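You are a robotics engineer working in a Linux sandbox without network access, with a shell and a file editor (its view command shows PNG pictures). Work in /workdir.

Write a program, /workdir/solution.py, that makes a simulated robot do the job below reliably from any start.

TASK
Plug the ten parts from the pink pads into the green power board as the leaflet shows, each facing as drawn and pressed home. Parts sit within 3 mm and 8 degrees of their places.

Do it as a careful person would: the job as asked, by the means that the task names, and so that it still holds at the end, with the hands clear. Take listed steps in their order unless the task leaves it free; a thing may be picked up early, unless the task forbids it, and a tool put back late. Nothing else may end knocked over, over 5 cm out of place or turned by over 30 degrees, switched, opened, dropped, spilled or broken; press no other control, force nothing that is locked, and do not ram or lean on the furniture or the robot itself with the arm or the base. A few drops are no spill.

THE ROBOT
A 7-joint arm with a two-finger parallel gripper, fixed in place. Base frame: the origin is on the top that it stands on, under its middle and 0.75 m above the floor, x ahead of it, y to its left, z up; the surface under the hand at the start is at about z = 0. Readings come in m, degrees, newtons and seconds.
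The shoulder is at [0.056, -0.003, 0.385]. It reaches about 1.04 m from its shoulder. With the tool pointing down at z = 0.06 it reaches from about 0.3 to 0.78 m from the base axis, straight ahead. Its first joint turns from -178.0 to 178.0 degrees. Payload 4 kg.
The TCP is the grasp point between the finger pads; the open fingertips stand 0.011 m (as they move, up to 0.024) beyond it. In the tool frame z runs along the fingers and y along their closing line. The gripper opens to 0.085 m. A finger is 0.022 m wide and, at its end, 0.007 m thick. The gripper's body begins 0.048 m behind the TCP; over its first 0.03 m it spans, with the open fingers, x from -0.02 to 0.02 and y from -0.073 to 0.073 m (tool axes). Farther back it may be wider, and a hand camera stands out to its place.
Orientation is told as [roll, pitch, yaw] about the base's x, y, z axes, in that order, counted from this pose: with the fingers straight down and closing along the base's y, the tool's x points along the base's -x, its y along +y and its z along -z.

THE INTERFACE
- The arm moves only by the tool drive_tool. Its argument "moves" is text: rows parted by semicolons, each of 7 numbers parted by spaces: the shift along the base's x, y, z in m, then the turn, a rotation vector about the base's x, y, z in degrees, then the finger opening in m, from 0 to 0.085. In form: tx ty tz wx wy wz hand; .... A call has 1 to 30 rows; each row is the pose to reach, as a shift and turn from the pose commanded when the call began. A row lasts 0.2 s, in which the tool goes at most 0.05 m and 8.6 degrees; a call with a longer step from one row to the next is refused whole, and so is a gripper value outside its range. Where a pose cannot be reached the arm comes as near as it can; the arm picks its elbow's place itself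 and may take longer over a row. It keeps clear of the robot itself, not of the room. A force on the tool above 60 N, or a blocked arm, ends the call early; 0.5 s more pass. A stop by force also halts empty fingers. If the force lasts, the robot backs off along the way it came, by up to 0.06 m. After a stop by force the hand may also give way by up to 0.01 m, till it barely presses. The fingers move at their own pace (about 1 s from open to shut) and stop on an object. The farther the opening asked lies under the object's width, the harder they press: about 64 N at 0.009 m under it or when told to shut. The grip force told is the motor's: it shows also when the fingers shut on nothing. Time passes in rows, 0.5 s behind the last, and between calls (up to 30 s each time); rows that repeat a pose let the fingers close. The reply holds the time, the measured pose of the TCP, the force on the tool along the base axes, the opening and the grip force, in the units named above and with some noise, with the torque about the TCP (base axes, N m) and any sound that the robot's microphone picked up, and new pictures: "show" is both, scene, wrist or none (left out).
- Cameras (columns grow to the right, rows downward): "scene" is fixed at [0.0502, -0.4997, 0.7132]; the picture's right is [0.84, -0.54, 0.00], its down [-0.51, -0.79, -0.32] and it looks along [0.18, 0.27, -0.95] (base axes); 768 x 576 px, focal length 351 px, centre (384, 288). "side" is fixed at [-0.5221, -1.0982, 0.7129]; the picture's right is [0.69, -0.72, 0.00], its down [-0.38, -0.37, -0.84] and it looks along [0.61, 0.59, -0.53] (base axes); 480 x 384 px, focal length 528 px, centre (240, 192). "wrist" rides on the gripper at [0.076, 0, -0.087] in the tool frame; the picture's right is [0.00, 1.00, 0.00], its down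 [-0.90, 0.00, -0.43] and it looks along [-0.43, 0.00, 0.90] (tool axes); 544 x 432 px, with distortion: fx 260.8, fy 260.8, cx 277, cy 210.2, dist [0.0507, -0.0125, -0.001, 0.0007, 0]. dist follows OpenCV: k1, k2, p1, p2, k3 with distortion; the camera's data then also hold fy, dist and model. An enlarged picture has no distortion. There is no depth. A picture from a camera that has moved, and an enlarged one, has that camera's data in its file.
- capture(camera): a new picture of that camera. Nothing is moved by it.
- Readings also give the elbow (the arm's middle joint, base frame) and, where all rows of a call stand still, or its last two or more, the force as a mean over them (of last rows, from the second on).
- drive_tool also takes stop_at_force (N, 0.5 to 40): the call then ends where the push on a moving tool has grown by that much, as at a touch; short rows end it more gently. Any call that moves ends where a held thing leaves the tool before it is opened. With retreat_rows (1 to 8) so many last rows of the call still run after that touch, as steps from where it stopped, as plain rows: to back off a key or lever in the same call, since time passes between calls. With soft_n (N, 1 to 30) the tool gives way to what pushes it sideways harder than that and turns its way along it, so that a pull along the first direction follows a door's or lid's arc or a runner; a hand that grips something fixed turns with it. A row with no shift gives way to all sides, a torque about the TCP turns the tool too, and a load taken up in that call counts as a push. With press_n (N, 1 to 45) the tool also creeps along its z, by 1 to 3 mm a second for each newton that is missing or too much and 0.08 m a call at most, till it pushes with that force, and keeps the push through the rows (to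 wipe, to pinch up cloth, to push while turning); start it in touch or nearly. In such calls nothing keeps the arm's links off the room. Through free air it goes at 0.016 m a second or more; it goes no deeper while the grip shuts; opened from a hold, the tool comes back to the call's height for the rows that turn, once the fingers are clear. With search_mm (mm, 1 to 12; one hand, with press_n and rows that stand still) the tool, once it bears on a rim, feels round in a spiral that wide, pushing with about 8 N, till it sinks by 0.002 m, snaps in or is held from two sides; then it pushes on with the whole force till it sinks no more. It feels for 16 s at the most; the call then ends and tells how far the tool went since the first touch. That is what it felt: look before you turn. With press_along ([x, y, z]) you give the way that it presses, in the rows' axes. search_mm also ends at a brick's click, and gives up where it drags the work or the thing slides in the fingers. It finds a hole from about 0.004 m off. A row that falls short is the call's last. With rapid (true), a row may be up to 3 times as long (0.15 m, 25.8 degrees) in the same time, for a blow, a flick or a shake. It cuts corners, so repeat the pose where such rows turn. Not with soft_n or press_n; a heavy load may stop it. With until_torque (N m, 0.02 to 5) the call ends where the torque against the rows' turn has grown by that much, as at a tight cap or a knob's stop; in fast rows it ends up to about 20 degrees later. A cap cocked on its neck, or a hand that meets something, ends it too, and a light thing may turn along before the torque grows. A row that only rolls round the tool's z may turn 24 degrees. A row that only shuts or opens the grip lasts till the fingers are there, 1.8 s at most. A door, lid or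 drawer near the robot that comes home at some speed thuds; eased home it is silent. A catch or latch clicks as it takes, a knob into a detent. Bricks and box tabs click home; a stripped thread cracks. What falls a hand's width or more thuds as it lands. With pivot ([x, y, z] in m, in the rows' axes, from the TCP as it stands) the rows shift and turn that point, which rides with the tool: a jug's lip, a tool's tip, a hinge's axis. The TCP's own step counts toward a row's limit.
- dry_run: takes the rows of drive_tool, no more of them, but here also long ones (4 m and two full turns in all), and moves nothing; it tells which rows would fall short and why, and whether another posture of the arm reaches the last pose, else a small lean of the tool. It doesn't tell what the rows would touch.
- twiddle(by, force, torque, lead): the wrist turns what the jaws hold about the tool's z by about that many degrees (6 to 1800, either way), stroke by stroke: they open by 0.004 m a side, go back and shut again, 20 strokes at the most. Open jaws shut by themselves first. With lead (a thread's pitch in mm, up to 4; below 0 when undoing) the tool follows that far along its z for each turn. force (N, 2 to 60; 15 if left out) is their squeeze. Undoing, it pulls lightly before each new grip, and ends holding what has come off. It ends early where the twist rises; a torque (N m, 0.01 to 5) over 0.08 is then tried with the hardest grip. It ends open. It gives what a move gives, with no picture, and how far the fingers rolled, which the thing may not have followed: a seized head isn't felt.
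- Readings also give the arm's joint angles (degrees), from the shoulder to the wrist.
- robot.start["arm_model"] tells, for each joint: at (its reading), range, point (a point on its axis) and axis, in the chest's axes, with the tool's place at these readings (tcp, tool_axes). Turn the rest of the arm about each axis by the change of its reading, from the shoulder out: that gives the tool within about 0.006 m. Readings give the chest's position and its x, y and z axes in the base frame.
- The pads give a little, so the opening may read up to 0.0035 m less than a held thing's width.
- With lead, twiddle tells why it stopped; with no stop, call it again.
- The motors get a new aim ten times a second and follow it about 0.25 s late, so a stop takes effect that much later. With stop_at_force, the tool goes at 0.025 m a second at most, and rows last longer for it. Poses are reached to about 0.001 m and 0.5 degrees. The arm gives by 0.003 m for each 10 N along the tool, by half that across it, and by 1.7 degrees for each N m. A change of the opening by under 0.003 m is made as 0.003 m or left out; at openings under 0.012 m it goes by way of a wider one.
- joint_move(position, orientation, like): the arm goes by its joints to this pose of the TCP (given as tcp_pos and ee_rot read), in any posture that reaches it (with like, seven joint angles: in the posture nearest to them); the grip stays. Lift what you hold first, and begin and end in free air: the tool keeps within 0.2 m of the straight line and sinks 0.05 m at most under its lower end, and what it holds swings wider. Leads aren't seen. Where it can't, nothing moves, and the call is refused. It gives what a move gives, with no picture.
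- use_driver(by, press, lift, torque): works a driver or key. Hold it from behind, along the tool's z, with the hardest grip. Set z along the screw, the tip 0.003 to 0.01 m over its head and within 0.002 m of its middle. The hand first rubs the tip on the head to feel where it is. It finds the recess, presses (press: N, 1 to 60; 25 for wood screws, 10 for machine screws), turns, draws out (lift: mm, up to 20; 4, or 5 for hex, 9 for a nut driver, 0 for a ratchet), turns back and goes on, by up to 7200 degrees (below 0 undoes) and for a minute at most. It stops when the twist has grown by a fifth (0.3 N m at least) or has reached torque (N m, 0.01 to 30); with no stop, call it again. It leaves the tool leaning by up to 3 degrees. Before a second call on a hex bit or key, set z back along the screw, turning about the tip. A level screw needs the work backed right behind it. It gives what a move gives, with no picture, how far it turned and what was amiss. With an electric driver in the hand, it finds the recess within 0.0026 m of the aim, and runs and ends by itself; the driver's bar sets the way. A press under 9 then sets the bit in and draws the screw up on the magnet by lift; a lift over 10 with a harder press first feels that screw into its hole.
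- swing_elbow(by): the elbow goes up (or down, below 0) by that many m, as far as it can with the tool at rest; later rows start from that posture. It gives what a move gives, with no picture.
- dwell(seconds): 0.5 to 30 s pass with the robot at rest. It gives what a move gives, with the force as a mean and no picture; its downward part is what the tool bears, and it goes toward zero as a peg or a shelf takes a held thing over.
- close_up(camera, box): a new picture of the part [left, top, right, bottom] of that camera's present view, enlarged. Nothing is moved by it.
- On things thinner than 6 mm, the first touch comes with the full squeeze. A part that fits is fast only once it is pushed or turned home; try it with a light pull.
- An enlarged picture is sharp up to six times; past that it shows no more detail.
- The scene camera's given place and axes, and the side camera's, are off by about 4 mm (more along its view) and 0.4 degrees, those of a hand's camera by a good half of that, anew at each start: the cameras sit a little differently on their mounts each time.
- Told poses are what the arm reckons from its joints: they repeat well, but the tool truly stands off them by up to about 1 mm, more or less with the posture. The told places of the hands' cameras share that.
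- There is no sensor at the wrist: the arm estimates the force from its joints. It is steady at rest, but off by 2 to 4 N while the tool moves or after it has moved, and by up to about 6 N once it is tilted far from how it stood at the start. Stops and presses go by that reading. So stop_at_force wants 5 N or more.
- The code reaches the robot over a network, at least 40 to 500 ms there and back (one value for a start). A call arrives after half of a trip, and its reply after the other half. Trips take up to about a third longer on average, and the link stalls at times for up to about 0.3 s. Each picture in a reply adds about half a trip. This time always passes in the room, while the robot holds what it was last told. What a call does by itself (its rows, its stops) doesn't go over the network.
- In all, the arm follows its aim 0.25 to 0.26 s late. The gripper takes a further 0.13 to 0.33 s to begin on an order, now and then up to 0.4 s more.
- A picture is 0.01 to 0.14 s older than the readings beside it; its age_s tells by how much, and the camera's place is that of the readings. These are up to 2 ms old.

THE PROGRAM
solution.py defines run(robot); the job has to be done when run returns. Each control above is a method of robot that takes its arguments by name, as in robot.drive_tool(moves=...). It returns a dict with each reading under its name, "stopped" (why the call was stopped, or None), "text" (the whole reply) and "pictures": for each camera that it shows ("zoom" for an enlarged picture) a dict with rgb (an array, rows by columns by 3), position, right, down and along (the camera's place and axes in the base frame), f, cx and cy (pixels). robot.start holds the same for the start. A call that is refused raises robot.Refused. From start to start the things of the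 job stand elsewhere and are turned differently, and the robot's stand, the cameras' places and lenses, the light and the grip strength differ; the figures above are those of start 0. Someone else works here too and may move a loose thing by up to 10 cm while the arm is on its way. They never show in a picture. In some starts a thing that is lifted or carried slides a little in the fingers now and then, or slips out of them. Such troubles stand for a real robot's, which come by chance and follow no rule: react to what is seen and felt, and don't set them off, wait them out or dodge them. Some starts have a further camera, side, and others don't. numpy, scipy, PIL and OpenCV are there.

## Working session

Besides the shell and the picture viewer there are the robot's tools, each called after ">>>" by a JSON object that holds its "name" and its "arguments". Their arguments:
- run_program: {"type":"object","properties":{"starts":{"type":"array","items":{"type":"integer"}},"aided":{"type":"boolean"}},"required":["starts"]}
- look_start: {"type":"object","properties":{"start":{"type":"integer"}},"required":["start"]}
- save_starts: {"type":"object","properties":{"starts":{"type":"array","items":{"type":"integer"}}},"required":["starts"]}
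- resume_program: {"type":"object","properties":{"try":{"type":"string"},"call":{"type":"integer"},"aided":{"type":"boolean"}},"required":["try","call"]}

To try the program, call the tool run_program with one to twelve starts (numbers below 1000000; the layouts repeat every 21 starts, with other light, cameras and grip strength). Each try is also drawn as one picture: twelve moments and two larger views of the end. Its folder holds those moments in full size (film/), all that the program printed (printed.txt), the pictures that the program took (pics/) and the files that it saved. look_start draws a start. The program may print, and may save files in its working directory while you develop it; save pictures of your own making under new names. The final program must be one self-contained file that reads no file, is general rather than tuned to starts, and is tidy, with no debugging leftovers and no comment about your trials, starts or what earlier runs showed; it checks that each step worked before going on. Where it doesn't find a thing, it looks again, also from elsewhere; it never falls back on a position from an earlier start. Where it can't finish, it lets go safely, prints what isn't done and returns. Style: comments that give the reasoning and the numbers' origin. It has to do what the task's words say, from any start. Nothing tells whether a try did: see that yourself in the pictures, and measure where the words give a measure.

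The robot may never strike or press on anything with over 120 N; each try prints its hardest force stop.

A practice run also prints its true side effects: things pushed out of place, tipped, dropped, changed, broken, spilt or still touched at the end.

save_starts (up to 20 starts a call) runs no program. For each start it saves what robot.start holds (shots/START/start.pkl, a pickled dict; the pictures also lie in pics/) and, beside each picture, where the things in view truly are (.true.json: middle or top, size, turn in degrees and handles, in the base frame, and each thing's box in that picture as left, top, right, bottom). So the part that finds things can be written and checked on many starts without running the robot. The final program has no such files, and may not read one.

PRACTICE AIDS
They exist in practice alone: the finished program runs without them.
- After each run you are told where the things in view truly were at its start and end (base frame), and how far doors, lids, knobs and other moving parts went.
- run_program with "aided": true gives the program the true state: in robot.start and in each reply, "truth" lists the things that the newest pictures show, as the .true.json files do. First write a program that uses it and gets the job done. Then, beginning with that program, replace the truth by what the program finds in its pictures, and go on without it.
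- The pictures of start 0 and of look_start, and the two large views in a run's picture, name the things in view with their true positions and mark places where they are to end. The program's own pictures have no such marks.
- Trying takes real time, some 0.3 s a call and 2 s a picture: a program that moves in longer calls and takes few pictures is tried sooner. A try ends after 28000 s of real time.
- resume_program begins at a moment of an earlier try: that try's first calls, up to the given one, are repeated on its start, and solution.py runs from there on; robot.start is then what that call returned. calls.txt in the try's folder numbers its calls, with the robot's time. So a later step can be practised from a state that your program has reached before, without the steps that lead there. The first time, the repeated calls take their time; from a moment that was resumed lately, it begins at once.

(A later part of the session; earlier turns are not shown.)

```bash
cd /workdir && cat src/j_job.py | head -420
```

```text
# ----------------------------------------------------------------------------
# The job
# ----------------------------------------------------------------------------

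TOUCH = 7.0  # N; the force reading is off by up to 4 N while the tool moves
HARDEST = 47.0  # N; push fits take 45 at the most, and the robot stops by itself at 60
ROUNDS = 12  # of looking and acting for one part, before the next has its turn


class Job:
    """held is the pose, in the tool's axes, of the part in the grasp; gripped is where it last came to sit."""

    def __init__(self, robot):
        self.arm = Arm(robot)
        self.bench = Bench(self.arm)
        self.part = self.grasp = self.held = self.gripped = self.edges = None

    def load(self):
        return solids() if self.held is None else placed(self.held, self.part.kind.solids)

    def in_view(self):
        """The shapes that hide things from the hand camera: the fingers and what they hold."""
        fingers = Shape([box(*spans, "black") for spans in finger_spans(self.arm.gap)], pitch=10)
        return [(fingers, self.arm.T)] + ([] if self.held is None else [(self.part.kind.shape, self.arm.T @ self.held)])

    def hover(self, tool):
        q = hover_posture(self.bench, tool, self.arm.q)
        if q is None:
            raise Mishap("the place is out of reach")
        self.arm.travel(q, self.bench.obstacles(), self.load())

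    def lower(self, way, pace=1.0):
        """Move on slowly by that vector; tells whether nothing was touched."""
        return self.arm.glide(shift(way) @ self.arm.aim, pace, stop_at_force=TOUCH)

    def rise(self, way):
        """Start slowly, since pins may still be in their holes."""
        self.arm.glide(shift(10 * unit(way)) @ self.arm.T, 3)
        self.arm.glide(shift(way - 10 * unit(way)) @ self.arm.aim, 10)

    def let_go(self):
        self.part.T, self.held = self.arm.T @ self.held, None
        self.arm.grip(self.grasp.opening)
        self.rise(HOVER * way_out(self.arm.T))

    def pick(self, grasp):
        arm, part, kind = self.arm, self.part, self.part.kind
        arm.grip(grasp.opening)
        self.hover(part.T @ grasp.G)
        # A last look shows that the part is still there, and takes out this posture's own error.
        view = arm.look(carry(part.T, kind.shape.middle), 3 * kind.radius)
        T, share = fit(kind.shape, part.T, [view], (1.5, 1, 0.6), (part.T, trust((0.5, 0.5, 0.2), 1)),
                       self.bench.shapes(part) + self.in_view())
        if share < 0.4:
            raise Mishap(f"the {part.name} is not where it was")
        tool, out = T @ grasp.G, way_out(T @ grasp.G)
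        reached = arm.glide(shift(18 * out) @ tool, 5, stop_at_force=TOUCH)
        if reached:
            arm.settle(shift(18 * out) @ tool)
            reached = self.lower(-18 * out, 1.5) or (arm.T[:3, 3] - tool[:3, 3]) @ out < 1.2
        if not reached:
            self.rise(HOVER * out)
            raise Mishap(f"the fingers met something over the {part.name}")
        if not arm.stopped:
            arm.settle(tool, [out])
        arm.grip(0)
        # The fingers centre the part and square it to their faces; only the rest of their miss remains.
        miss = difference(inv(tool) @ arm.T, np.eye(4)) * [1, 0, 1, 0, 1, 0]
        self.held = self.gripped = inv(grasp.G @ nudged(np.eye(4), miss))
        self.grasp, self.edges, part.T = grasp, np.nan, None
        if not self.holding():
            self.let_go()
            raise Mishap(f"the fingers did not close on the {part.name} as they should")
        self.draw_out()

    def comes_free(self, shape, where, height):
        """Lift the held part a little; tells whether the pad or board that its pins were in stayed behind.

        These are so light that they would come along before the force reading showed it.
        """
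        pins = (self.arm.T @ self.held)[:3, 3]
        self.arm.glide(shift(height * EZ) @ self.arm.aim, 2)
        view = self.arm.look(pins, 220)
        now, _ = max((fit(shape, S, [view], (4, 2, 1), (S, trust(3, 3)), self.in_view())
                      for S in (where, shift(0.8 * height * EZ) @ where)), key=lambda found: found[1])
        return carry(now @ inv(where), pins)[2] - pins[2] < height / 3

    def draw_out(self):
        """Lift the part. Pins that lean in a seat or a socket jam there, so it is set upright first."""
        arm, bench, T = self.arm, self.bench, self.arm.T @ self.held
        holes = [(pad.shape, where, seat) for pad, where in bench.pads for _, seat in pad.seats]
        holes += [(BOARD, bench.board, socket.home) for socket in SOCKETS]
        shape, where, hole = min(holes, key=lambda h: np.linalg.norm((h[1] @ h[2] - T)[:3, 3]))
        if np.linalg.norm((where @ hole - T)[:3, 3]) > 6 or slant(T[:3, 2]) > 12:
            return self.rise(LIFT * EZ)
        pins, upright = carry(T, -3 * EZ), turn(np.cross(T[:3, 2], EZ), slant(T[:3, 2]))
        start, aside = arm.T, np.cross(where[:3, 3] - pins, EZ)
        for lean in (0, 2, -2, 4, -4):
            arm.glide(shift(pins) @ pose(turn(aside, lean) @ upright) @ shift(-pins) @ start, 2)
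            if self.comes_free(shape, where, 15):
                return self.rise((LIFT - 15) * EZ)
        arm.glide(start, 2)
        self.let_go()
        raise Mishap(f"the {self.part.name} sticks where it is")

    def holding(self):
        """The pads give by up to 3.5 mm."""
        return self.arm.squeeze > 5 and max(self.grasp.width - 3.8, 1) < self.arm.gap < self.grasp.width + 1.5

    def cross_edges(self, view, fingers):
        """How far the picture's edges lie off those of the held part that run across it; nan where there are none."""
        shape, T = self.part.kind.shape, self.arm.T @ self.held
        found, edges = Matches(shape, T, view, 1.0, fingers), np.full(len(shape.core), np.nan)
        gap, _, met = found.gaps(T, 0.3)
        edges[found.index] = np.where((met > 0.3) & (np.abs(found.normal[:, 1]) > 0.7), gap, np.nan)
        return edges

    def watch_part(self, pushed=False):
        """Measure how the part sits in the fingers now.

        One picture tells its distance to 1 mm only, so each fit is tied to a way in which the part can have
        got there: it stayed, it slid along the fingers, or a push drove it up or tipped it between the pads.
        """
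        arm, kind = self.arm, self.part.kind
        if not self.holding():
            raise Slipped(f"the {self.part.name} is no longer in the fingers")
        T, fingers = arm.T @ self.gripped, self.in_view()[:1]
        middle = carry(T, kind.shape.middle)
        view = arm.look(middle, 3 * kind.radius + 10)
        evidence = [Evidence(view, self.bench.balance, middle, kind.radius + 5, fingers)]
        _, y, z = arm.T[:3, :3].T
        patch = carry(arm.T, (fingertip(arm.gap) - self.grasp.bite / 2) * EZ)
        slide, lift = np.r_[z, 0, 0, 0], np.r_[way_out(arm.T), 0, 0, 0]
        tip = np.radians(np.r_[np.cross(y, T[:3, 3] - patch), y])
        sight = unit(middle - view.T[:3, 3])
        scatter = np.diag([0.4] * 3 + [np.radians(0.6)] * 3) - 0.35 * np.outer(*[np.r_[sight, 0, 0, 0]] * 2)

        def tried(step, *ways):
            spread, S = np.vstack([scatter, *ways]), nudged(T, step)
            return Sighting(kind, evidence, S, fingers, (S, np.linalg.inv(spread.T @ spread)))

        def merit(found):
            # A pose must not gain by turning its faint edges out of sight.
            now, before = (Matches(kind.shape, S, view, 0.6, fingers).length.sum() + 5 for S in (found.T, T))
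            step = difference(found.T @ shift(kind.body), T @ shift(kind.body))
            return (found.share * min(now / before, 1) + 0.3 * found.match
                    - 0.01 * np.linalg.norm(step[:3]) - 0.3 * np.linalg.norm(step[3:]))

        found = stayed = tried(np.zeros(6))
        # All these ways move the part up or down in the picture. A change of light leaves over 40 % of its edges in place.
        if (np.abs(self.cross_edges(view, fingers) - self.edges) < 0.1).sum() <= 0.4 * np.isfinite(self.edges).sum():
            others = [tried(mm * slide, 1.5 * slide, 3 * tip) for mm in np.arange(0, self.grasp.bite + 2.5, 2.5)]
            others += [tried(mm * lift + degrees * tip, 1.5 * lift, 4 * tip)
                       for mm in (0, 2.5, 5) for degrees in (-20, -10, 0, 10, 20) if pushed]
            found = max(stayed, *others, key=lambda found: merit(found) + 0.05 * (found is stayed and not pushed))
            if found.share < 0.35:
                raise Unseen(f"the {self.part.name} does not show in the fingers as it should")
        self.held = inv(arm.T) @ found.T
        self.edges = self.cross_edges(view, fingers)
        if found is not stayed:
            self.gripped = self.held

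    def watch(self, shape, T, place):
        """Measure the board or a pad around a place on it, from where the hand is; they are loose and may have moved."""
        view = self.arm.look(place, 190)
        others = self.in_view() + [(kind.shape, where) for kind, where in self.bench.placed_parts(None)]
        for reaches in ((2, 1.2, 0.6), (8, 5, 3, 1.5, 0.6)):
            now, share = fit(shape, T, [view], reaches, (T, LEVEL), others)
            if share > 0.35:
                return now
        raise Moved(f"the {'board' if shape is BOARD else 'pad'} is not where it was")

    def watch_board(self):
        board = levelled(self.bench.board, PCB_TOP)
        self.bench.move_board(self.watch(BOARD, board, carry(board, self.part.socket.home[:3, 3])))

    def height(self):
        """How far the held part is above home."""
        return self.bench.off_home(self.part, self.arm.T @ self.held)[0][2]

    def is_on_rim(self, force):
        """Pins in their holes sink by 1 mm under a light push. On the rim they don't, or the part tips in the fingers."""
        if force > 20:
            with contextlib.suppress(Unseen):
                self.watch_part(pushed=True)
        depth, lean = self.part.kind.plug_length - self.height(), slant((self.arm.T @ self.held)[:3, 2])
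        return force > np.interp(depth, (0.2, 0.6, 1.1), (10, 15, HARDEST)) or lean > 7

    def push(self, lowest, idle):
        """Push down in steps of about 5 N until the part snaps in or the tool is at its lowest, then ease off.

        Tells the force, counted from the idle reading.
        """
        arm, force = self.arm, 0
        arm.snapped = False
        while not (arm.snapped or force > HARDEST or arm.T[2, 3] < lowest):
            if not arm.glide(shift(-2.4 * EZ) @ arm.aim, 1.2):
                break
            force = arm.force[2] - idle
            if self.held is not None and not arm.snapped and self.is_on_rim(force):
                break
        for _ in range(3):
            if arm.T[2, 3] - arm.aim[2, 3] > 1.2:
                arm.glide(shift((arm.T[2, 3] - arm.aim[2, 3]) * EZ) @ arm.aim, 3)
        self.part.snapped = arm.snapped
        return force

    def approaches(self, home, watch):
        """Hold the pins just over their holes, a little differently each time, and yield the tool's pose for home.

        watch measures from where the hand is, and tells the part's home anew.
        """
        arm, length = self.arm, self.part.kind.plug_length
        self.watch_part()
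        self.hover(home @ inv(self.held))
        home = watch()
        self.watch_part()
        arm.glide(shift((length + 8) * EZ) @ home @ inv(self.held), 5, stop_at_force=TOUCH)
        # The holes catch pins that are up to 0.8 mm off. One camera tells least well how far things
        # are, so after a miss try nearer and farther first.
        for along, across in ((0, 0), (0, 0), (0.8, 0), (-0.8, 0), (0, 0.8), (0, -0.8), (1.6, 0), (-1.6, 0)):
            home = watch()
            self.watch_part()
            tool = home @ inv(self.held)
            if clearance(placed(tool, hand(self.grasp.width)), self.bench.things())[0] < 0:
                raise Mishap(f"the {self.part.name} has slid too far in the fingers")
            sight = unit((arm.T[:3, :3] @ (CAMERA[:3, 3] - 24 * EZ)) * [1, 1, 0])
            over = shift(along * sight + across * np.cross(EZ, sight) + (length + 1.8) * EZ) @ tool
            if arm.glide(over, 2.4, stop_at_force=TOUCH):
                arm.settle(over, point=carry(self.held, -length * EZ))
                yield tool
            else:
                arm.glide(shift(8 * EZ) @ arm.T, 2)
        raise Mishap(f"the pins of the {self.part.name} do not find their holes")

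    def insert(self, facing):
        """Bring the held part's pins into the socket, push it home and let go."""
        arm, bench, part, length = self.arm, self.bench, self.part, self.part.kind.plug_length

        def watch():
            self.watch_board()
            return bench.board @ part.socket.home @ facing

        for tool in self.approaches(bench.board @ part.socket.home @ facing, watch):
            force = self.push(tool[2, 3] - 3, arm.force[2])
            if part.snapped:
                return self.let_go()
            with contextlib.suppress(Mishap):  # the hand must not go anywhere before the part is known to be free
                self.watch_part(pushed=True)
            # A part that is in its holes but takes more than the grip can push is left there to be pressed.
            upright = slant((arm.T @ self.held)[:3, 2]) < 6 and not part.kind.topples
            if force > 25 and upright and 1.5 < self.height() < length - 1:
                return self.let_go()
            pushed = arm.aim
            if not self.comes_free(BOARD, bench.board, np.clip(length + 8 - self.height(), 8, 16)):
                arm.glide(pushed, 2)  # it is fast, though no snap was heard
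                return self.let_go()

    def stand(self, seat):
        """Stand the held part in a seat, which takes no force, and let go."""
        arm, length = self.arm, self.part.kind.plug_length
        pad, where = min(self.bench.pads, key=lambda pad: np.linalg.norm((pad[1] - seat)[:3, 3]))

        def watch():
            return self.watch(pad.shape, where, seat[:3, 3]) @ inv(where) @ seat

        for tool in self.approaches(seat, watch):
            self.lower((tool[2, 3] + 0.5 - arm.aim[2, 3]) * EZ)
            self.watch_part(pushed=True)
            T = arm.T @ self.held
            if T[2, 3] - seat[2, 3] < length / 2 and np.linalg.norm(carry(inv(seat) @ T, -length * EZ)[:2]) < 2.5:
                return self.let_go()
            arm.glide(shift(10 * EZ) @ arm.T, 2)

    def press(self):
        """Press a part that stands in its socket home with the closed fingertips."""
        arm, bench, part = self.arm, self.bench, self.part
        options = []
        for yaw in (90, 270, 0, 180):  # the seam between the fingers had better cross the part's long top edges
            R = turn(EZ, yaw) @ TOOL_DOWN
            G = part.socket.home @ pose(R, part.kind.crown + fingertip(0) * EZ)
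            if clearance(placed(bench.board @ G, hand(0)), bench.things(part))[0] > MARGIN:
                options.append((arm.joints.best(bench.board @ G, arm.q)[1] + 2 * (yaw % 180 == 0), G))
        if not options:
            raise Mishap(f"the fingers find no room on the {part.name}")
        G = min(options, key=lambda option: option[0])[1]
        # A flat part that leans has the pins of its high end on the rim; a drag towards its low end frees them.
        drag = 3 * unit(part.T[:3, 2] * [1, 1, 0]) * (slant(part.T[:3, 2]) > 3 and part.kind.crown[2] < 10)
        arm.grip(0)
        self.hover(bench.board @ G)
        self.watch_board()
        arm.settle(shift(18 * EZ) @ bench.board @ G)
        idle = arm.force[2]
        self.lower(-18 * EZ)
        arm.glide(shift(drag - 2 * EZ) @ arm.aim, 1)
        self.push((bench.board @ G)[2, 3] - 3, idle)
        self.rise(HOVER * EZ)

    def put_down(self, place):
        self.hover(place @ inv(self.held))
        with contextlib.suppress(Unseen):
            self.watch_part()
        over = shift(8 * EZ) @ place @ inv(self.held)
        if not self.arm.glide(over, 5, stop_at_force=TOUCH):
            self.rise(HOVER * EZ)
            raise Mishap(f"something lies where the {self.part.name} was to go")
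        self.arm.settle(over)
        self.lower(-12 * EZ)
        self.let_go()

    def shove(self):
        """Shove a part that the fingers cannot get round to where they can."""
        arm = self.arm
        tool, run, stroke = plan_shove(self.bench, self.part)
        out = way_out(tool)
        self.part.shoves.append((self.part.T[:3, 3], unit(stroke)))
        arm.grip(0)
        self.hover(tool)
        if self.lower(-HOVER * out, 2.5):
            arm.settle(tool, [out])
            before = arm.T
            self.lower(stroke + run * unit(stroke), 2)
            self.part.T = shift(unit(stroke) * max(np.linalg.norm((arm.T - before)[:3, 3]) - run, 0)) @ self.part.T
            arm.glide(shift(-1.5 * unit(stroke) + 3 * out) @ arm.T, 2)
        self.rise(HOVER * out)

    def set_aside(self, put, places):
        """Put the held part in the first of these places that its grasp allows and that proves to be free."""
        tried = []
        for place in places:
            # Fingers that are shut have nothing between them.
            if self.held is None or self.arm.gap < 1 or len(tried) == 3:
                return
            tool = place @ inv(self.held)
            if (all(np.linalg.norm((place - other)[:2, 3]) > 25 for other in tried) and slant(-tool[:3, 2]) < STEEPEST
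                    and clearance(placed(tool, self.grasp.solids), self.bench.obstacles())[0] > 0
                    and hover_posture(self.bench, tool) is not None):
                tried.append(place)
                with contextlib.suppress(Mishap):
                    put(place)

    def recover(self):
        """Free the hand and get it clear, whatever went wrong: into a seat, onto a pad, or else straight down."""
        arm, bench, part = self.arm, self.bench, self.part
        arm.aim = arm.T
        if self.held is not None:
            rests = [*resting_poses(part.kind), shift(part.kind.plug_length * EZ)]
            self.set_aside(self.stand, free_seats(bench, part))
            self.set_aside(self.put_down, (T for rest in rests for T in free_places(bench, part, rest)))
        if self.held is not None and arm.gap >= 1:
            with contextlib.suppress(Mishap):
                self.lower(-arm.T[2, 3] * EZ, 5)
                self.let_go()
        if self.held is not None:
            part.last, self.held = arm.T[:3, 3], None
        with contextlib.suppress(Mishap):
            if arm.T[2, 3] < 110:
                self.rise(HOVER * way_out(arm.T))

    def carry_in(self):
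        """Take the part from where it is seen to its socket, or to where it is better to grasp."""
        bench, part = self.bench, self.part
        grasp, goal = plan(bench, part)
        if grasp is None:
            return self.shove()
        facing = inv(bench.board @ part.socket.home) @ goal.T
        self.pick(grasp)
        if not goal.pushed:
            return self.stand(goal.T) if goal.threaded else self.put_down(goal.T)
        try:
            self.insert(facing)
        except Moved:
            self.rise(HOVER * EZ)
            bench.find_board(bench.overviews((-80, 80), self.load()), self.load())
            self.insert(facing)

    def plug_in(self, part):
        """Work on a part until it is home. Each round begins by looking where it is and how it lies."""
        bench, self.part, presses, losses = self.bench, part, 0, 0
        for _ in range(ROUNDS):
            try:
                bench.locate(part)
                tips, lean, twist = bench.off_home(part, part.T)
                if np.linalg.norm(tips) < 1.5 and lean < 5 and twist < 5 and (part.snapped or presses):
                    part.home = True
                    return
                if np.linalg.norm(tips[:2]) < 2.5 and tips[2] < part.kind.plug_length + 3 and lean < 25 and twist < 10 and presses < 2:
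                    presses += 1
                    self.press()
                else:
                    presses, part.snapped = 0, False
                    self.carry_in()
                if part.snapped:
                    self.watch_board()
                    part.home = bench.shows_home(part, [self.arm.look(part.T[:3, 3], 4 * part.kind.radius)])
                    if part.home:
                        return
            except Mishap as mishap:
                losses += isinstance(mishap, Lost)
                if losses == 2:
                    return print(mishap)
                print(f"{mishap}; looking again")
                self.recover()
                bench.doubt = True

    def check(self):
        """Look the whole board over from two sides; a part that does not show at home is open again."""
        bench = self.bench
        bench.find_board(bench.overviews((-80, 80)))
        views = bench.views(bench.board[:3, 3], 230, 240, 2)
        for part in bench.parts:
            if part.home and not bench.shows_home(part, views):
                part.T, part.home = bench.board @ part.socket.home, False

    def work(self):
        bench = self.bench
        for attempt in range(3):
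            try:
                bench.survey()
                break
```

```bash
cd /workdir && tail -n +420 src/j_job.py && cat src/i_plan.py
```

```text
                break
            except Mishap as mishap:
                print(f"{mishap}; looking again")
                bench.row = None
        else:
            return
        for _ in range(3):
            for part in bench.parts:
                if not part.home:
                    self.plug_in(part)
            with contextlib.suppress(Mishap):
                self.check()
            if all(part.home for part in bench.parts):
                return


def run(robot):
    job = Job(robot)
    try:
        job.work()
    finally:
        job.recover()
    missing = [part.name for part in job.bench.parts if not part.home]
    print("Not plugged in: " + ", ".join(missing) if missing else "All ten parts are plugged in.")
# ----------------------------------------------------------------------------
# Choosing a grasp that suits both the place where a part is and the place where it goes
# ----------------------------------------------------------------------------

HOVER = 35.0  # the tool stops this far over a grasp, and looks, before it goes down
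LIFT = 45.0  # and rises this far with a part that it has picked
MARGIN = 0.7  # the least gap beside the fingers: about what the tool misses its place by
FAIR = 4.2  # the cost of a fair grasp; the best cost about 2
STEEPEST = 63.0  # degrees that the tool may lean before the gripper's body meets the bench


class Grasp:
    """The tool's pose G in the part's axes; bite is how deep the gripped faces lie inside the pads' outline."""

    def __init__(self, G, width, bite):
        self.G, self.width, self.bite, self.opening = G, width, bite, width + 6
        self.solids = np.concatenate([hand(width)[:6], hand(self.opening)])


def way_out(tool):
    """The steepest way up that keeps the open fingers on both sides of the part."""
    return unit(EZ - tool[:3, 1] * tool[2, 1])


def hover_posture(bench, tool, near=None):
    """A posture over the tool's pose from which the arm can go straight down to it, or None."""
    joints = bench.arm.joints
    for q in (joints.posture(tool, wish) for wish in (near, None)):
        if q is not None and clearance(joints.bulk(q, solids()), bench.obstacles())[0] >= 10:
            q = joints.follow(q, shift(HOVER * way_out(tool)) @ tool)
            if q is not None:
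                return q
    return None


class Family:
    """The grasps that close on one block of a part with the tool turned by R: a place for the TCP makes one of them."""

    def __init__(self, kind, axis, block, cost, R):
        self.kind, self.axis, self.block, self.cost, self.R, self.width = kind, axis, block, cost, R, np.ptp(block[axis])

    def grasps(self):
        """The places for the TCP, their bites and costs, and how far they grip beside the line of a push."""
        middle, half, R = self.block.mean(1), np.ptp(self.block, axis=1) / 2, self.R
        face = np.array(list(itertools.product(*[np.linspace(-h, h, 11) if k != self.axis else [0] for k, h in enumerate(half)])))
        x, _, z = (face @ R).T
        most = 2 * round(x.max() / 2) + 8
        aside, depth = (grid.reshape(-1, 1) for grid in np.meshgrid(np.arange(-most, most + 1, 2),
                                                                    np.arange(z.min() + 1.5, z.max() + 6, 0.3)))
        inside = np.minimum(11 - np.abs(x - aside), depth - z)  # a pad is 22 mm wide
        bite, touched = inside.max(1), np.clip(inside, 0, 1)
        beside = (middle + touched @ face / (touched.sum(1, keepdims=True) + 1e-9))[:, :2] * (np.arange(2) != self.axis)
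        cost = 10 / np.clip(bite, 0.1, 6) + 0.6 * (1 - touched.mean(1)) + 0.02 * np.abs(aside[:, 0])
        places = middle + aside * R[:, 0] + (depth - fingertip(self.width)) * R[:, 2]
        free = clearance(placed(pose(R), hand(self.width + 2.4)), self.kind.solids, places) > MARGIN
        return [values[(bite >= 1.8) & free] for values in (places, bite, cost, np.linalg.norm(beside, axis=1))]


@functools.cache
def families(kind):
    """One for each hold, either way round, and every 5 degrees about its axis."""
    found = []
    for (axis, block, cost), side, pitch in itertools.product(kind.holds, (1, -1), range(0, 360, 5)):
        y = side * np.eye(3)[axis]
        z = turn(y, pitch) @ (EY if axis == 2 else EZ)
        found.append(Family(kind, axis, block, cost, np.array([np.cross(y, z), y, z]).T))
    return found


class Site:
    """A pose of a part among the other things, and what grasps cost there.

    In a seat or a socket its pins have to be threaded; in a socket it is pushed as well.
    """

    def __init__(self, bench, part, T, cost=0.0, threaded=False, pushed=False):
        self.bench, self.things, self.T, self.cost = bench, bench.things(part), T, cost
        self.threaded, self.pushed = threaded, pushed
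        leans = np.degrees(np.arccos(np.clip([-T[2, :3] @ family.R[:, 2] for family in families(part.kind)], -1, 1)))
        self.leans = {family: lean for family, lean in zip(families(part.kind), leans) if lean < STEEPEST}
        self.strain, self.crowding = functools.cache(self.strain), functools.cache(self.crowding)

    def strain(self, family):
        """The cost of the tool's turn."""
        tool = self.T @ pose(family.R, family.block.mean(1) - 20 * family.R[:, 2])
        cost = self.cost + (self.leans[family] / 45) ** 2 + 0.5 * self.bench.arm.joints.best(tool)[1]
        # The leaflet's place is known least well, so the hand had better keep 20 mm off it, also as it rises.
        gaps = clearance(placed(tool, hand(family.width)), self.bench.stand, np.outer((0, LIFT), EZ), 20)
        cost += 1.5 * (1 - max(gaps.min(), 0) / 20) ** 2
        # The pins and the holes are seen best from about 30 degrees aside.
        glance = slant(tool[:3, :3] @ (CAMERA[:3, 3] - 24 * EZ))
        return cost + self.threaded * (family.cost + ((glance - 30) / 45) ** 2)

    def crowding(self, family):
        """The cost of each of a family's grasps for the little room that it has, and for its weakness."""
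        places, bites, _, beside = family.grasps
        T = shift(-1.2 * self.pushed * EZ) @ self.T  # the fingers get that much lower when they push
        there, shifts = placed(T @ pose(family.R), Grasp(None, family.width, 0).solids), places @ T[:3, :3].T
        gaps = np.minimum(clearance(there, self.things, shifts, 3), clearance(there[12:], self.bench.clutter, shifts, 3))
        # A push that passes beside the gripped patch turns the part in the fingers. A part that topples
        # cannot be let go and pressed afterwards, so its grasp has to bear the whole push.
        weakness = (beside / 4) ** 2 + family.kind.topples * (8 / bites) ** 2 if self.pushed else (beside / 28) ** 2
        return np.where(gaps > MARGIN, 0.12 * (3 - gaps) ** 2 + weakness, np.inf)

    def admits(self, grasp):
        """Whether the hand can come down to a grasp, and rise from there."""
        tool = self.T @ grasp.G
        there = placed(tool, grasp.solids)
        return (clearance(there, self.things, np.outer(np.arange(3, HOVER + 1, 4), way_out(tool))).min() > MARGIN
                and clearance(there, self.bench.stand, np.outer(np.arange(0, LIFT + 1, 5), EZ)).min() > 2
                and hover_posture(self.bench, tool) is not None)


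def choose_grasp(start, goals):
    """The best (cost, grasp, goal) for taking a part from one site to one of some others; cost inf if there is none."""
    options = [(start.strain(family) + goal.strain(family), family, goal)
               for goal in goals for family in goal.leans if family in start.leans and len(family.grasps[0])]
    best = np.inf, None, None
    for strain, family, goal in sorted(options, key=lambda option: option[0]):
        places, bites, costs, _ = family.grasps
        costs = strain + costs + start.crowding(family)
        if costs.min() < best[0]:
            costs += goal.crowding(family)
            grasp = Grasp(pose(family.R, places[costs.argmin()]), family.width, bites[costs.argmin()])
            if costs.min() < best[0] and start.admits(grasp) and goal.admits(grasp):
                best = costs.min(), grasp, goal
        if strain + 10 / 6 > best[0]:
            break
    return best


def free_places(bench, part, rest):
    """Poses, on the pads between their seats, in which a part can be put down; the nearer pad first."""
    things, near = bench.things(part), bench.arm.T if part.T is None else part.T
    pads = sorted((T for _, T in bench.pads), key=lambda T: np.linalg.norm((T - near)[:2, 3]))
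    for (x, y), pad in itertools.product(((0, 20), (-46, -52), (46, -52), (0, 50), (0, -12)), pads):
        poses = [pad @ pose(turn(EZ, yaw), (x, y, PAD_TOP)) @ rest for yaw in range(0, 360, 45)]
        yield from (T for T in poses if clearance(placed(shift(4 * EZ) @ T, part.kind.solids), things)[0] > 3.5)


def propped_places(bench, part):
    """Poses in which a flat part stands on a long edge with its face against a seat; alone it would fall over."""
    things, (_, edge, face) = bench.things(part), part.kind.shape.hi.max(0)
    for (pad, T), yaw, flip in itertools.product(bench.pads, range(0, 360, 90), (0, 180)):
        for kind, seat in pad.seats:
            side = (0, pad.SEAT_SIZES[kind][yaw % 180 == 0] / 2 + face + 1.5, PAD_TOP + edge - SEAT_TOP)
            place = T @ seat @ pose(turn(EZ, yaw)) @ pose(turn(EY, flip) @ turn(EX, 90), side)
            if clearance(placed(shift(2 * EZ) @ place, part.kind.solids), things)[0] > 1:
                yield place


def free_seats(bench, part):
    """The poses in which a part that goes in either way round can be stood in a seat of its own."""
    seats = [T @ seat for pad, T in bench.pads for kind, seat in pad.seats if kind is part.kind]
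    return [seat @ S for seat in seats for S in part.kind.turns if len(part.kind.turns) > 1 and bench.is_vacant(seat, part)]


def stopovers(bench, part):
    """Where a part may be put down on its way, and how far it may fall there; that leaves the fingers more room."""
    rests = resting_poses(part.kind)
    for rest in rests:
        if len(rests) == 2 and slant(rest[:3, 2]) > 170:  # a flat part, which lies only on its pins or its face
            yield from ((place, 4) for place in propped_places(bench, part))
        yield from ((place, 8) for place in free_places(bench, part, rest))


def plan(bench, part):
    """A grasp for the part and the site to take it to: its socket, or a better place to grasp it. Else None, None."""
    socket = [Site(bench, part, bench.board @ part.socket.home @ S, 0, True, True) for S in part.kind.turns]
    seats = [Site(bench, part, T, 0, True) for T in free_seats(bench, part)]
    stops = [(Site(bench, part, place), Site(bench, part, shift(fall * EZ) @ place, 2)) for place, fall in stopovers(bench, part)
             if np.linalg.norm((place - part.T)[:3, 3]) > 8 or angle(inv(place) @ part.T) > 20]  # not as it lies already

    def leg(site, goals):
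        cost, *step = choose_grasp(site, goals)
        return (cost / FAIR) ** 2, *step

    from_seat = 2 + (leg(Site(bench, part, seats[0].T), socket)[0] if seats else np.inf)

    @functools.cache
    def way(site, most):
        """The best way on from a site with so many stopovers on the pads at most. Each costs 2, and a fair grasp 1."""
        best = leg(site, socket)
        if best[0] > from_seat:
            cost, *step = leg(site, seats)
            best = min(best, (cost + from_seat, *step), key=lambda option: option[0])
        for count, stop in enumerate(stops * (most > 0)):
            if best[0] < 2 * most + 0.5 + count / 100:  # the longer the search, the less particular
                break
            if most > 1 or way(stop[0], 0)[0] + 2 < best[0]:
                cost, *step = leg(site, stop)
                if cost + 2 < best[0] and cost + 2 + way(stop[0], most - 1)[0] < best[0]:
                    best = cost + 2 + way(stop[0], most - 1)[0], *step
        return best

    start = Site(bench, part, part.T)
    if leg(start, [start])[0] < np.inf:
        for most in (1, 2, 3):
            cost, *step = way(start, most)
            if cost < np.inf:
                return step
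    return None, None


def shoving_pose(bench, part, T, stroke):
    """For a part in the pose T: where the closed fingertips start to shove it, and their free run up to it. Or None."""
    things, body, way = bench.things(part), placed(T, part.kind.solids), unit(stroke)
    start = np.r_[carry(T, part.kind.body)[:2], carry(T, part.kind.shape.corners)[:, 2].min() + 1.5]
    tip = np.array(list(itertools.product(np.linspace(-11, 11, 12), np.linspace(-7.4, 7.4, 8), [fingertip(0)])))
    backs = np.arange(0, 50, 0.5)
    for lean, yaw, azimuth in itertools.product((0, 15, 30), (90, 270, 0, 180), range(0, 360, 45)):
        R = turn(EZ, heading(way)) @ turn(turn(EZ, azimuth) @ EX, lean) @ turn(EZ, yaw) @ TOOL_DOWN
        low = tip @ R.T
        low = low[low[:, 2] < low[:, 2].min() + 1]  # this much of the tips is aimed at the part's middle
        tool = pose(R, start - np.r_[low.mean(0)[:2], low[:, 2].min()])
        there, down = placed(tool, hand(0)), np.outer(range(0, 36, 4), way_out(tool))
        gaps = clearance(there, body, (down - backs[:, None, None] * way).reshape(-1, 3)).reshape(len(backs), -1)
        back = backs[(gaps.min(1) > 1.5).argmax()]
        # They have to meet its body, not just its pins, even if they come out 1.5 mm too high.
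        run = back - backs[clearance(there, body[:-1], 1.5 * EZ - backs[:, None] * way) < 0].max(initial=-np.inf)
        if not 0 < run < 12:
            continue
        shifts = np.r_[down, np.linspace(0 * way, stroke + run * way, 12)] - back * way
        if (min(clearance(there, things, shifts).min(), clearance(there[6:], bench.clutter, shifts).min()) > 1
                and all(hover_posture(bench, shift(step) @ tool) is not None for step in shifts[[0, -1]])):
            return shift(-back * way) @ tool, run
    return None


def plan_shove(bench, part):
    """How to shove a part that is hemmed in to where it can be grasped: the tool's pose, its free run and the stroke."""
    # The part's height is measured to 1 mm only; that of what it lies on is known.
    lowest = carry(part.T, part.kind.shape.corners)[:, 2].min()
    floor = min((0, PAD_TOP, SEAT_TOP, PCB_TOP), key=lambda level: abs(level - lowest))
    T = shift(np.clip(floor - lowest, -2, 2) * EZ) @ part.T
    things, body, middle = bench.things(part), placed(T, part.kind.solids), carry(T, part.kind.body)
    footing = np.array([(*(middle[:2] + corner), floor - 1.5) for corner in itertools.product((-5, 5), repeat=2)])
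    options = []
    for azimuth, length in itertools.product(range(0, 360, 15), (15, 25, 35)):
        stroke = turn(EZ, azimuth) @ (length * EX)
        gaps = clearance(body, things, np.linspace(0 * stroke, stroke, 12) + 1.5 * EZ)
        # The part must neither run into anything nor fall off what it lies on.
        if gaps.min() < min(gaps[0], 0.5) - 0.1 or clearance(solids([span(0, 1)] * 3), things, footing + stroke).max() > 0:
            continue
        # It turns on the way by an amount that is not known, so it should have room at any turn.
        ends = [Site(bench, part, shift(middle + stroke) @ pose(turn(EZ, yaw)) @ shift(-middle) @ T) for yaw in (-25, 0, 25)]
        cost = sum(min(choose_grasp(end, [end])[0], 20) for end in ends)
        # It had better go away from the tools, and not the way that it would not go before.
        cost += 0.2 * max(abs(carry(inv(bench.row), middle + stroke)[1]) - TOOLS_BEGIN, 0)
        cost += 10 * sum(np.linalg.norm(place - T[:3, 3]) < 6 and way @ unit(stroke) > 0.8 for place, way in part.shoves)
        options.append((cost, stroke))
    for _, stroke in sorted(options, key=lambda option: option[0]):
        start = shoving_pose(bench, part, T, stroke)
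        if start is not None:
            return *start, stroke
    raise Lost(f"the fingers find no room at the {part.name}")
```

```bash
cd /workdir && cat src/h_bench.py
```

```text
# ----------------------------------------------------------------------------
# What is where on the bench
# ----------------------------------------------------------------------------

BENCH = solids(((-2000, 2000), (-2000, 2000), (-50, 0)))
PLATFORM = solids(((-92, 115), (-140, 300), (0, 103)))  # that the arm stands on
# The leaflet leans back from the front edge of its foot, on two gussets that begin 60 mm from its ends.
FOOT = Shape([box(span(0, 420), span(0, 191), (0, 3), "grey")], pitch=5)
SHEET, LEANING = Shape([box(span(0, 420), (0, 3), (0, 297), "grey")], pitch=50), pose(turn(EX, -30), (0, -93, 3))
STAND = np.concatenate([FOOT.solids, solids((span(0, 300), span(0, 191), (0, 264))),
                        placed(LEANING, solids((span(0, 426), (-12, 16), (0, 300))))])
# The board with the space under its PCB, and its two capacitors.
BOARD_SOLIDS = np.concatenate([BOARD.solids, solids(
    (span(0, 200), span(0, 124), (-PCB_TOP, 0)), (span(-90, 8), span(0, 8), (0, 9)), (span(-30, 8), span(1, 8), (0, 9)))])
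# Tools lie beside the row of pads and board, the taller the farther out, and then comes a shelf: (distance, height).
TOOLS_BEGIN = 115.0
CLUTTER = solids(*[((-1500, 1500), (side * out, side * 1500), (0, height)) for side in (1, -1)
                   for out, height in ((TOOLS_BEGIN, 32), (230, 95), (330, 200), (435, 1000))])
LEVEL = trust((100, 100, 0.5), (0.15, 0.15, 100))  # for things that stand flat on the bench


@functools.cache
def resting_poses(kind):
    """The ways in which a part lies steadily on a level top at the origin, the most upright first."""
    corners, found = kind.shape.corners, []
    for plane in np.unique(ConvexHull(corners).equations.round(5), axis=0):
        down = plane[:3]
        R = turn(np.cross(down, -EZ) + 1e-6 * EX, slant(-down))
        T = pose(R, -(R @ kind.body) * [1, 1, 0] - plane[3] * EZ)
        points = carry(T, corners)
        footing = ConvexHull(points[points[:, 2] < 0.05, :2], qhull_options="QJ")
        if -footing.equations[:, 2].max() > 0.25 * carry(T, kind.body)[2]:  # it takes a tilt of 14 degrees to tip it
            found.append(T)
    return sorted(found, key=lambda T: -T[2, 2])


def settled(kind, T):
    """A part that is seen about flat on the bench or a pad lies exactly so; the views tell it to 1 mm only."""
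    up = min((T[:3, :3] @ rest[2, :3] for rest in resting_poses(kind)), key=slant)
    middle = carry(T, kind.body)
    flat = shift(middle) @ pose(turn(np.cross(up, EZ), slant(up))) @ shift(-middle) @ T
    sink = min(carry(flat, kind.shape.corners)[:, 2].min() - np.array([0, PAD_TOP]), key=abs)
    return shift(-sink * EZ) @ flat if slant(up) < 5 and abs(sink) < 1.3 else T


class Part:
    """One of the ten parts: its pose, if known, and whether it is home in its socket."""

    def __init__(self, socket):
        self.socket, self.kind, self.name = socket, socket.kind, f"{socket.kind.name} ({socket.label})"
        self.T, self.home, self.snapped = None, False, False
        self.last = None  # where it was last seen or felt
        self.mistaken = []  # places where something only looked like it from afar
        self.shoves = []  # from where, and which way, it has been shoved


class Bench:
    def __init__(self, arm):
        self.arm, self.parts = arm, [Part(socket) for socket in SOCKETS]
        self.board, self.pads, self.row, self.balance = None, [], None, np.ones(3)
        # Until the leaflet is found, the hand stays above its height everywhere.
        self.clutter, self.stand = solids(), solids(((-2000, 2000), (-2000, 2000), (0, 270)))
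        self.calibrated = False
        self.doubt = False  # whether things may have been disturbed since the last survey

    def placed_parts(self, but):
        poses = ((p, self.board @ p.socket.home if p.home else p.T) for p in self.parts if p is not but)
        return [(part.kind, T) for part, T in poses if T is not None]

    def plugged(self, board):
        return [(part.kind.shape, board @ part.socket.home) for part in self.parts if part.home]

    def shapes(self, but=None):
        return ([(pad.shape, T) for pad, T in self.pads] + [(BOARD, self.board)] * (self.board is not None)
                + [(kind.shape, T) for kind, T in self.placed_parts(but)])

    def things(self, but=None):
        """The solids of all that has been measured. What the fingers need not come near is grown by 1.5 mm."""
        shunned = np.concatenate([PLATFORM, self.stand] + [placed(T, kind.solids) for kind, T in self.placed_parts(but)])
        shunned[:, 4] += 1.5
        board = [] if self.board is None else [placed(self.board, BOARD_SOLIDS)]
        return np.concatenate([BENCH, shunned, *board] + [placed(T, pad.shape.solids) for pad, T in self.pads])

    def obstacles(self, but=None):
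        return np.concatenate([self.things(but), self.clutter])

    def views(self, target, distance, width, count, but=None, load=solids(), views=()):
        """Add to the views, each from another side, until there are so many."""
        views = list(views)
        while len(views) < count:
            self.arm.face(target, distance, self.obstacles(), [v.T[:3, 3] for v in views], self.things(but), load)
            views.append(self.arm.look(target, width))
        return views

    def overviews(self, places, load=solids()):
        """Wide views from high above these places along the row, as far as the arm gets there."""
        views = []
        for along in places:
            try:
                views += self.views(carry(self.row, (along, 0, 0)), 500, 1000, 1, load=load)
            except Slipped:
                raise
            except Mishap:
                continue
        return views

    def survey(self):
        """Find the leaflet, the board, the pads and the parts on and around them."""
        if self.row is None:
            self.find_row()
        # Looking down on both ends and on the middle of the row shows the leaflet wherever it is in the way.
        views = self.overviews((-300, -80, 80, 300))
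        grid = level_grid(self.row[:3, 3], 800, 4, 3)
        pads = find_pads(views, grid)
        if len(pads) < 2:
            raise Mishap("the pads are not in sight")
        self.find_stand(views, grid)
        self.find_board(views)
        views = [self.views(T[:3, 3] + 10 * EZ, 300, 320, 2) for T in pads]
        before = [(part, part.T) for part in self.parts if not self.on_board(part)]
        self.pads = []
        for part, _ in before:
            part.T = None
        self.pads = [self.measure_pad(*found) for found in zip(pads, views)]
        self.spot(sum(views, []))
        for part, T in before:  # what lies farther off than these views show gets its close look later
            if part.T is None and T is not None and self.is_vacant(T, part):
                part.T = T
        self.doubt = False

    def is_vacant(self, T, but):
        return all(np.linalg.norm((T - other)[:3, 3]) > 12 for _, other in self.placed_parts(but))

    def on_board(self, part):
        return part.T is not None and beyond(carry(inv(self.board), part.T[:3, 3]), BOARD.size[:2]) < 0

    def move_board(self, T):
        """What lies on the board moves with it."""
        for part in self.parts:
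            if self.on_board(part):
                part.T = T @ inv(self.board) @ part.T
        self.board = T

    def find_row(self):
        """Find the two pads roughly: with the cameras as they stand, then from other places."""
        robot, grid = self.arm.robot, level_grid((0, 0), 900, 6, PAD_TOP)
        views = [View(picture) for picture in robot.start["pictures"].values()]
        start = heading(self.arm.T[:3, 3])
        for swing in (0, 35, -35, 70, -70, 105, -105, 140, -140):
            pads = [T[:3, 3] for T in find_pads(views, grid)]
            if len(pads) == 2:
                self.row = pose(turn(EZ, heading(pads[1] - pads[0])), np.mean(pads, axis=0))
                self.clutter = placed(self.row, CLUTTER)
                return
            with contextlib.suppress(Mishap):
                views += self.views(turn(EZ, start + swing) @ (450 * EX), 480, 1000, 1)
            views.append(View(robot.capture(camera="scene")["pictures"]["scene"]))
        raise Mishap("the pads are not in sight")

    def find_stand(self, views, grid):
        """The leaflet stands beyond one end of the row and faces the reader's side, where the floor shows."""
        grey = hues(views, grid)[1]
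        grey[beyond(grid - PLATFORM[0, 3], 2 * PLATFORM[0, 4, :2] + 60) < 0] = 0
        aside = carry(inv(self.row), grid)[..., 1]
        back = self.row[:3, 1] * np.subtract(*[np.nanmean(grey[np.abs(aside - y) < 60]) for y in (-230, 230)])
        for rough, score in rectangles(grey, grid, FOOT.size[:2], 10):
            along, aside, _ = np.abs(carry(inv(self.row), rough[:3, 3]))
            if score > 0.4 and along > 350 and aside < 130:  # it scores about 0.6, but so does the floor
                starts = [rough @ pose(turn(EZ, 180 * (rough[:3, 1] @ back < 0) + yaw), (0, off, 0))
                          for yaw, off in ((0, 0), (6, 0), (-6, 0), (0, 20), (0, -20))]
                T, share = max((fit(FOOT, T, views, (16, 8, 4, 2), (T, 1000 * LEVEL), [(SHEET, T @ LEANING)]) for T in starts),
                               key=lambda found: found[1])
                if share > 0.5:
                    self.stand = placed(T, STAND)
                    return
        if not self.pads:  # once it is known, it is only followed
            raise Mishap("the leaflet is not in sight")

    def find_board(self, overviews, load=solids()):
        grid = level_grid(self.row[:3, 3], 360, 3, PCB_TOP - 4)
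        candidates = rectangles(hues(overviews, grid)[1], grid, (212, 134), 4)
        for rough, _ in sorted(candidates, key=lambda c: np.linalg.norm(c[0][:3, 3] - self.row[:3, 3]) / 1000 - c[1]):
            rough = shift(PCB_TOP * EZ) @ rough
            views = self.views(rough[:3, 3], 270, 290, 2, load=load)
            starts = [rough @ pose(turn(EZ, half + yaw), (0, aside, 0))
                      for half in (0, 180) for yaw, aside in ((0, 0), (3, 0), (-3, 0), (0, 6), (0, -6))]
            T, share = max((fit(BOARD, T, views[:1], (8, 5, 3, 1.5), (T, LEVEL / 25), self.plugged(T)) for T in starts),
                           key=lambda found: found[1])
            if share > 0.4:
                self.move_board(T)
                return self.measure_board(views)
        raise Mishap("the board is not in sight")

    def measure_board(self, views):
        """Fit the board; the first time also find how the camera sits, since all views must agree on it."""
        arm = self.arm
        if not self.calibrated:
            views = self.views(self.board[:3, 3], 260, 270, 5, views=views)
        # A mount is off by about 2.5 mm and 0.25 degrees; one view is good to 0.3 mm and 0.17 degrees.
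        loose = np.repeat([2.5, 0.004], 3) * (0.01 if self.calibrated else 1)

        def unknowns(x):
            return nudged(np.eye(4), x[:6]), nudged(levelled(self.board, PCB_TOP), np.r_[x[6:8], 0, 0, 0, x[8]])

        def errors(x):
            mount, board = unknowns(x)
            return np.concatenate([x[:6] / loose] + [difference(view.T @ mount @ T, board) / np.repeat([0.3, 0.003], 3)
                                                     for view, T in zip(views, seen)])

        # At first the views may differ by more than a fit reaches; each round brings them closer.
        for _ in range(1 if self.calibrated else 3):
            seen = [inv(view.T) @ fit(BOARD, self.board, [view], (6, 4, 2.5, 1.2, 0.6), others=self.plugged(self.board))[0]
                    for view in views]
            mount, self.board = unknowns(least_squares(errors, np.zeros(9), loss="soft_l1", f_scale=2).x)
            arm.camera = arm.camera @ mount
            for view in views:
                view.T = view.T @ mount
        self.calibrated = True

    def measure_pad(self, rough, views):
        inner = carry(rough, level_grid((0, 0), 55, 3, PAD_TOP))
        self.balance = PINK / np.median([sample(view.rgb, view.project(inner)) for view in views], axis=(0, 1, 2))
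        evidence = [Evidence(view, self.balance, rough[:3, 3], 0, self.shapes()) for view in views]
        options = []
        for pad, yaw in itertools.product(PADS, (0, 90, 180, 270)):
            T = rough @ pose(turn(EZ, yaw))
            T, share = fit(pad.shape, T, views, (10, 6, 3, 1.5), (T, LEVEL))
            # Empty seats tell by their edges which pad it is and how it lies, the others by the parts on them.
            ratings = [sum(e.rate(kind.shape, T @ seat) for e in evidence) for kind, seat in pad.seats]
            options.append((share + 0.15 * sum(max(right / (area + 20), 0) for right, area in ratings), pad, T))
        _, pad, T = max(options, key=lambda option: option[0])
        return pad, levelled(T, 0)

    def follow_pads(self, place):
        """Keep up with a pad near this place that has been nudged by some millimetres."""
        for index, (pad, T) in enumerate(self.pads):
            if np.linalg.norm(T[:2, 3] - place[:2]) < 130:
                others = [(kind.shape, where) for kind, where in self.placed_parts(None)]
                now, share = fit(pad.shape, T, [self.arm.look(place, 220)], (8, 4, 2, 1), (T, LEVEL * 10), others)
                if share > 0.4 and np.linalg.norm(carry(now @ inv(T), place) - place) > 1.5:
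                    self.pads[index] = pad, levelled(now, 0)

    def seated(self, part, near, within):
        """Starts for a fit: the part standing either way round in each of its seats, or its socket, near a point."""
        seats = [T @ seat for pad, T in self.pads for kind, seat in pad.seats if kind is part.kind]
        seats += [self.board @ part.socket.home] * (part.last is not None)
        poses = [T @ pose(turn(EZ, yaw)) for T in seats for yaw in (0, 180) if np.linalg.norm(T[:2, 3] - near[:2]) < within]
        return [(T, (T, trust(0.8, 2))) for T in poses]

    def spot(self, views, wanted=None):
        """Look for all missing parts in wide views: in their seats, and wherever their colours gather."""
        middles = [view.on_level(view.size / 2, 13) for view in views]
        grid = level_grid(np.mean(middles, axis=0), 200 + np.ptp(middles, axis=0).max() / 2, 2, 13)
        grid[beyond(carry(inv(self.board), grid), BOARD.size[:2]) < 0, 2] = PCB_TOP + 9
        evidence = [Evidence(view, self.balance, middle, 0, self.shapes()) for view, middle in zip(views, middles)]
        # Of two like parts, the one that has not been handled has the first claim.
        for part in sorted(self.parts, key=lambda part: part.last is not None):
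            if part.home or part.T is not None:
                continue
            kind, others = part.kind, self.shapes()
            heat = sum(e.heat(kind, grid) for e in evidence)
            places = [grid[cell] for cell in peaks(heat, kind.radius * 0.6, 5) if heat[cell] > 0.2 * heat.max()]
            trials = [(T[:3, 3], [(T, prior)]) for T, prior in self.seated(part, grid[0, 0], np.inf)]
            candidates = []
            for place, starts in trials + [(place, None) for place in places]:
                near = [e for e in evidence if e.view.inside(e.view.project(place))]
                if not near or any(np.linalg.norm(place[:2] - other[:2]) < 20 for other in part.mistaken):
                    continue
                # This is a lenient test, the more so in a seat and for the part that gets the strict close look next.
                share, match = (0.3, -0.4) if starts or part is wanted else (0.45, -0.1)
                starts = starts or [(T, None) for T in guesses(kind, near, shift(place - kind.shape.middle), anyhow(7), 4)]
                found = likeliest(kind, near, starts, others, 2)
                if found.share > (0.2 if found.right > 40 else share) and found.match > match and self.rests(part, found.T):
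                    among_tools = abs(carry(inv(self.row), found.T[:3, 3])[1]) > TOOLS_BEGIN  # some resemble parts
                    candidates.append((0.5 * min(found.match, 0.6) + found.share - 0.3 * among_tools, found.T))
                    if candidates[-1][0] > 0.9:
                        break
            if candidates:
                part.T = max(candidates, key=lambda candidate: candidate[0])[1]
                for e in evidence:
                    e.leave_out(kind.shape, part.T)

    def rests(self, part, T):
        """Whether a part in this pose neither floats nor sinks into anything but a seat or a socket."""
        body, things = placed(T, part.kind.solids), self.things(part)
        return clearance(body, things)[0] < 4 and clearance(body[:-1], things)[0] > -4

    def inspect(self, part):
        """Measure a part from close by; tells whether it still is where it was last seen."""
        kind, rough, views = part.kind, part.T, []
        part.last, others = carry(rough, kind.shape.middle), self.shapes(part)
        for count in (2, 4):  # more views where glare or a neighbour leaves the first ones in doubt
            views = self.views(part.last, 190, 3 * kind.radius, count, but=part, views=views)
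            evidence = [Evidence(view, self.balance, part.last, kind.radius + 3, others) for view in views]
            starts = [(T, None) for T in [rough, *guesses(kind, evidence, rough, anyhow(4))]]
            found = likeliest(kind, evidence, starts + self.seated(part, part.last, 12), others, 24)
            if not 0.35 < found.share < 0.65 and (found.share < 0.5 or found.match > 0.1):
                break
        sure = found.share > 0.5 and found.share + found.match > 0.65 and found.area > 30 and self.rests(part, found.T)
        part.T = settled(kind, found.T) if sure else None
        return sure

    def locate(self, part):
        """Make sure of a part's pose: where it was, else on the pads, where it was last, and all over the work place."""
        def found(views=()):
            for _ in range(3):
                if part.T is None and views:
                    self.spot(views, part)
                if part.T is None:
                    return False
                # A part that turns up 8 mm or more from the middle of the pictures is measured once more.
                if self.inspect(part) and (np.linalg.norm(carry(part.T, part.kind.shape.middle) - part.last) < 8 or self.inspect(part)):
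                    self.follow_pads(part.last)
                    return True
                part.mistaken.append(part.last)
            return False

        if not self.doubt and found():
            return
        lookouts = [] if part.last is None else [part.last * [1, 1, 0]]
        lookouts += [carry(self.row, (along, aside, 0)) for aside in (0, 130, -130) for along in (0, 210, -210)]
        part.mistaken = []
        self.survey()
        if found():
            return
        for target in lookouts:
            try:
                if found(self.views(target + 10 * EZ, 300, 340, 2)):
                    return
            except Mishap:
                continue
        part.mistaken = []
        raise Lost(f"the {part.name} is nowhere in sight")

    def off_home(self, part, T):
        """For a pose of a part: where its pins' tips are from their home, its lean, and its turn from its facing."""
        S, tips = inv(self.board @ part.socket.home) @ T, -part.kind.plug_length * EZ
        return carry(S, tips) - tips, slant(S[:3, 2]), min(abs(heading((S @ R)[:3, 0])) for R in part.kind.turns)

    def shows_home(self, part, views):
        """Whether the views show the part within 2 mm and 5 degrees of its place; the task allows 3 and 8."""
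        home = self.board @ part.socket.home
        T, share = fit(part.kind.shape, home, views, (2, 1.2, 0.6), (home, trust(0.3, 1.5)), self.shapes(part))
        return share > 0.4 and np.linalg.norm((T - home)[:3, 3]) < 2 and angle(inv(home) @ T) < 5
```

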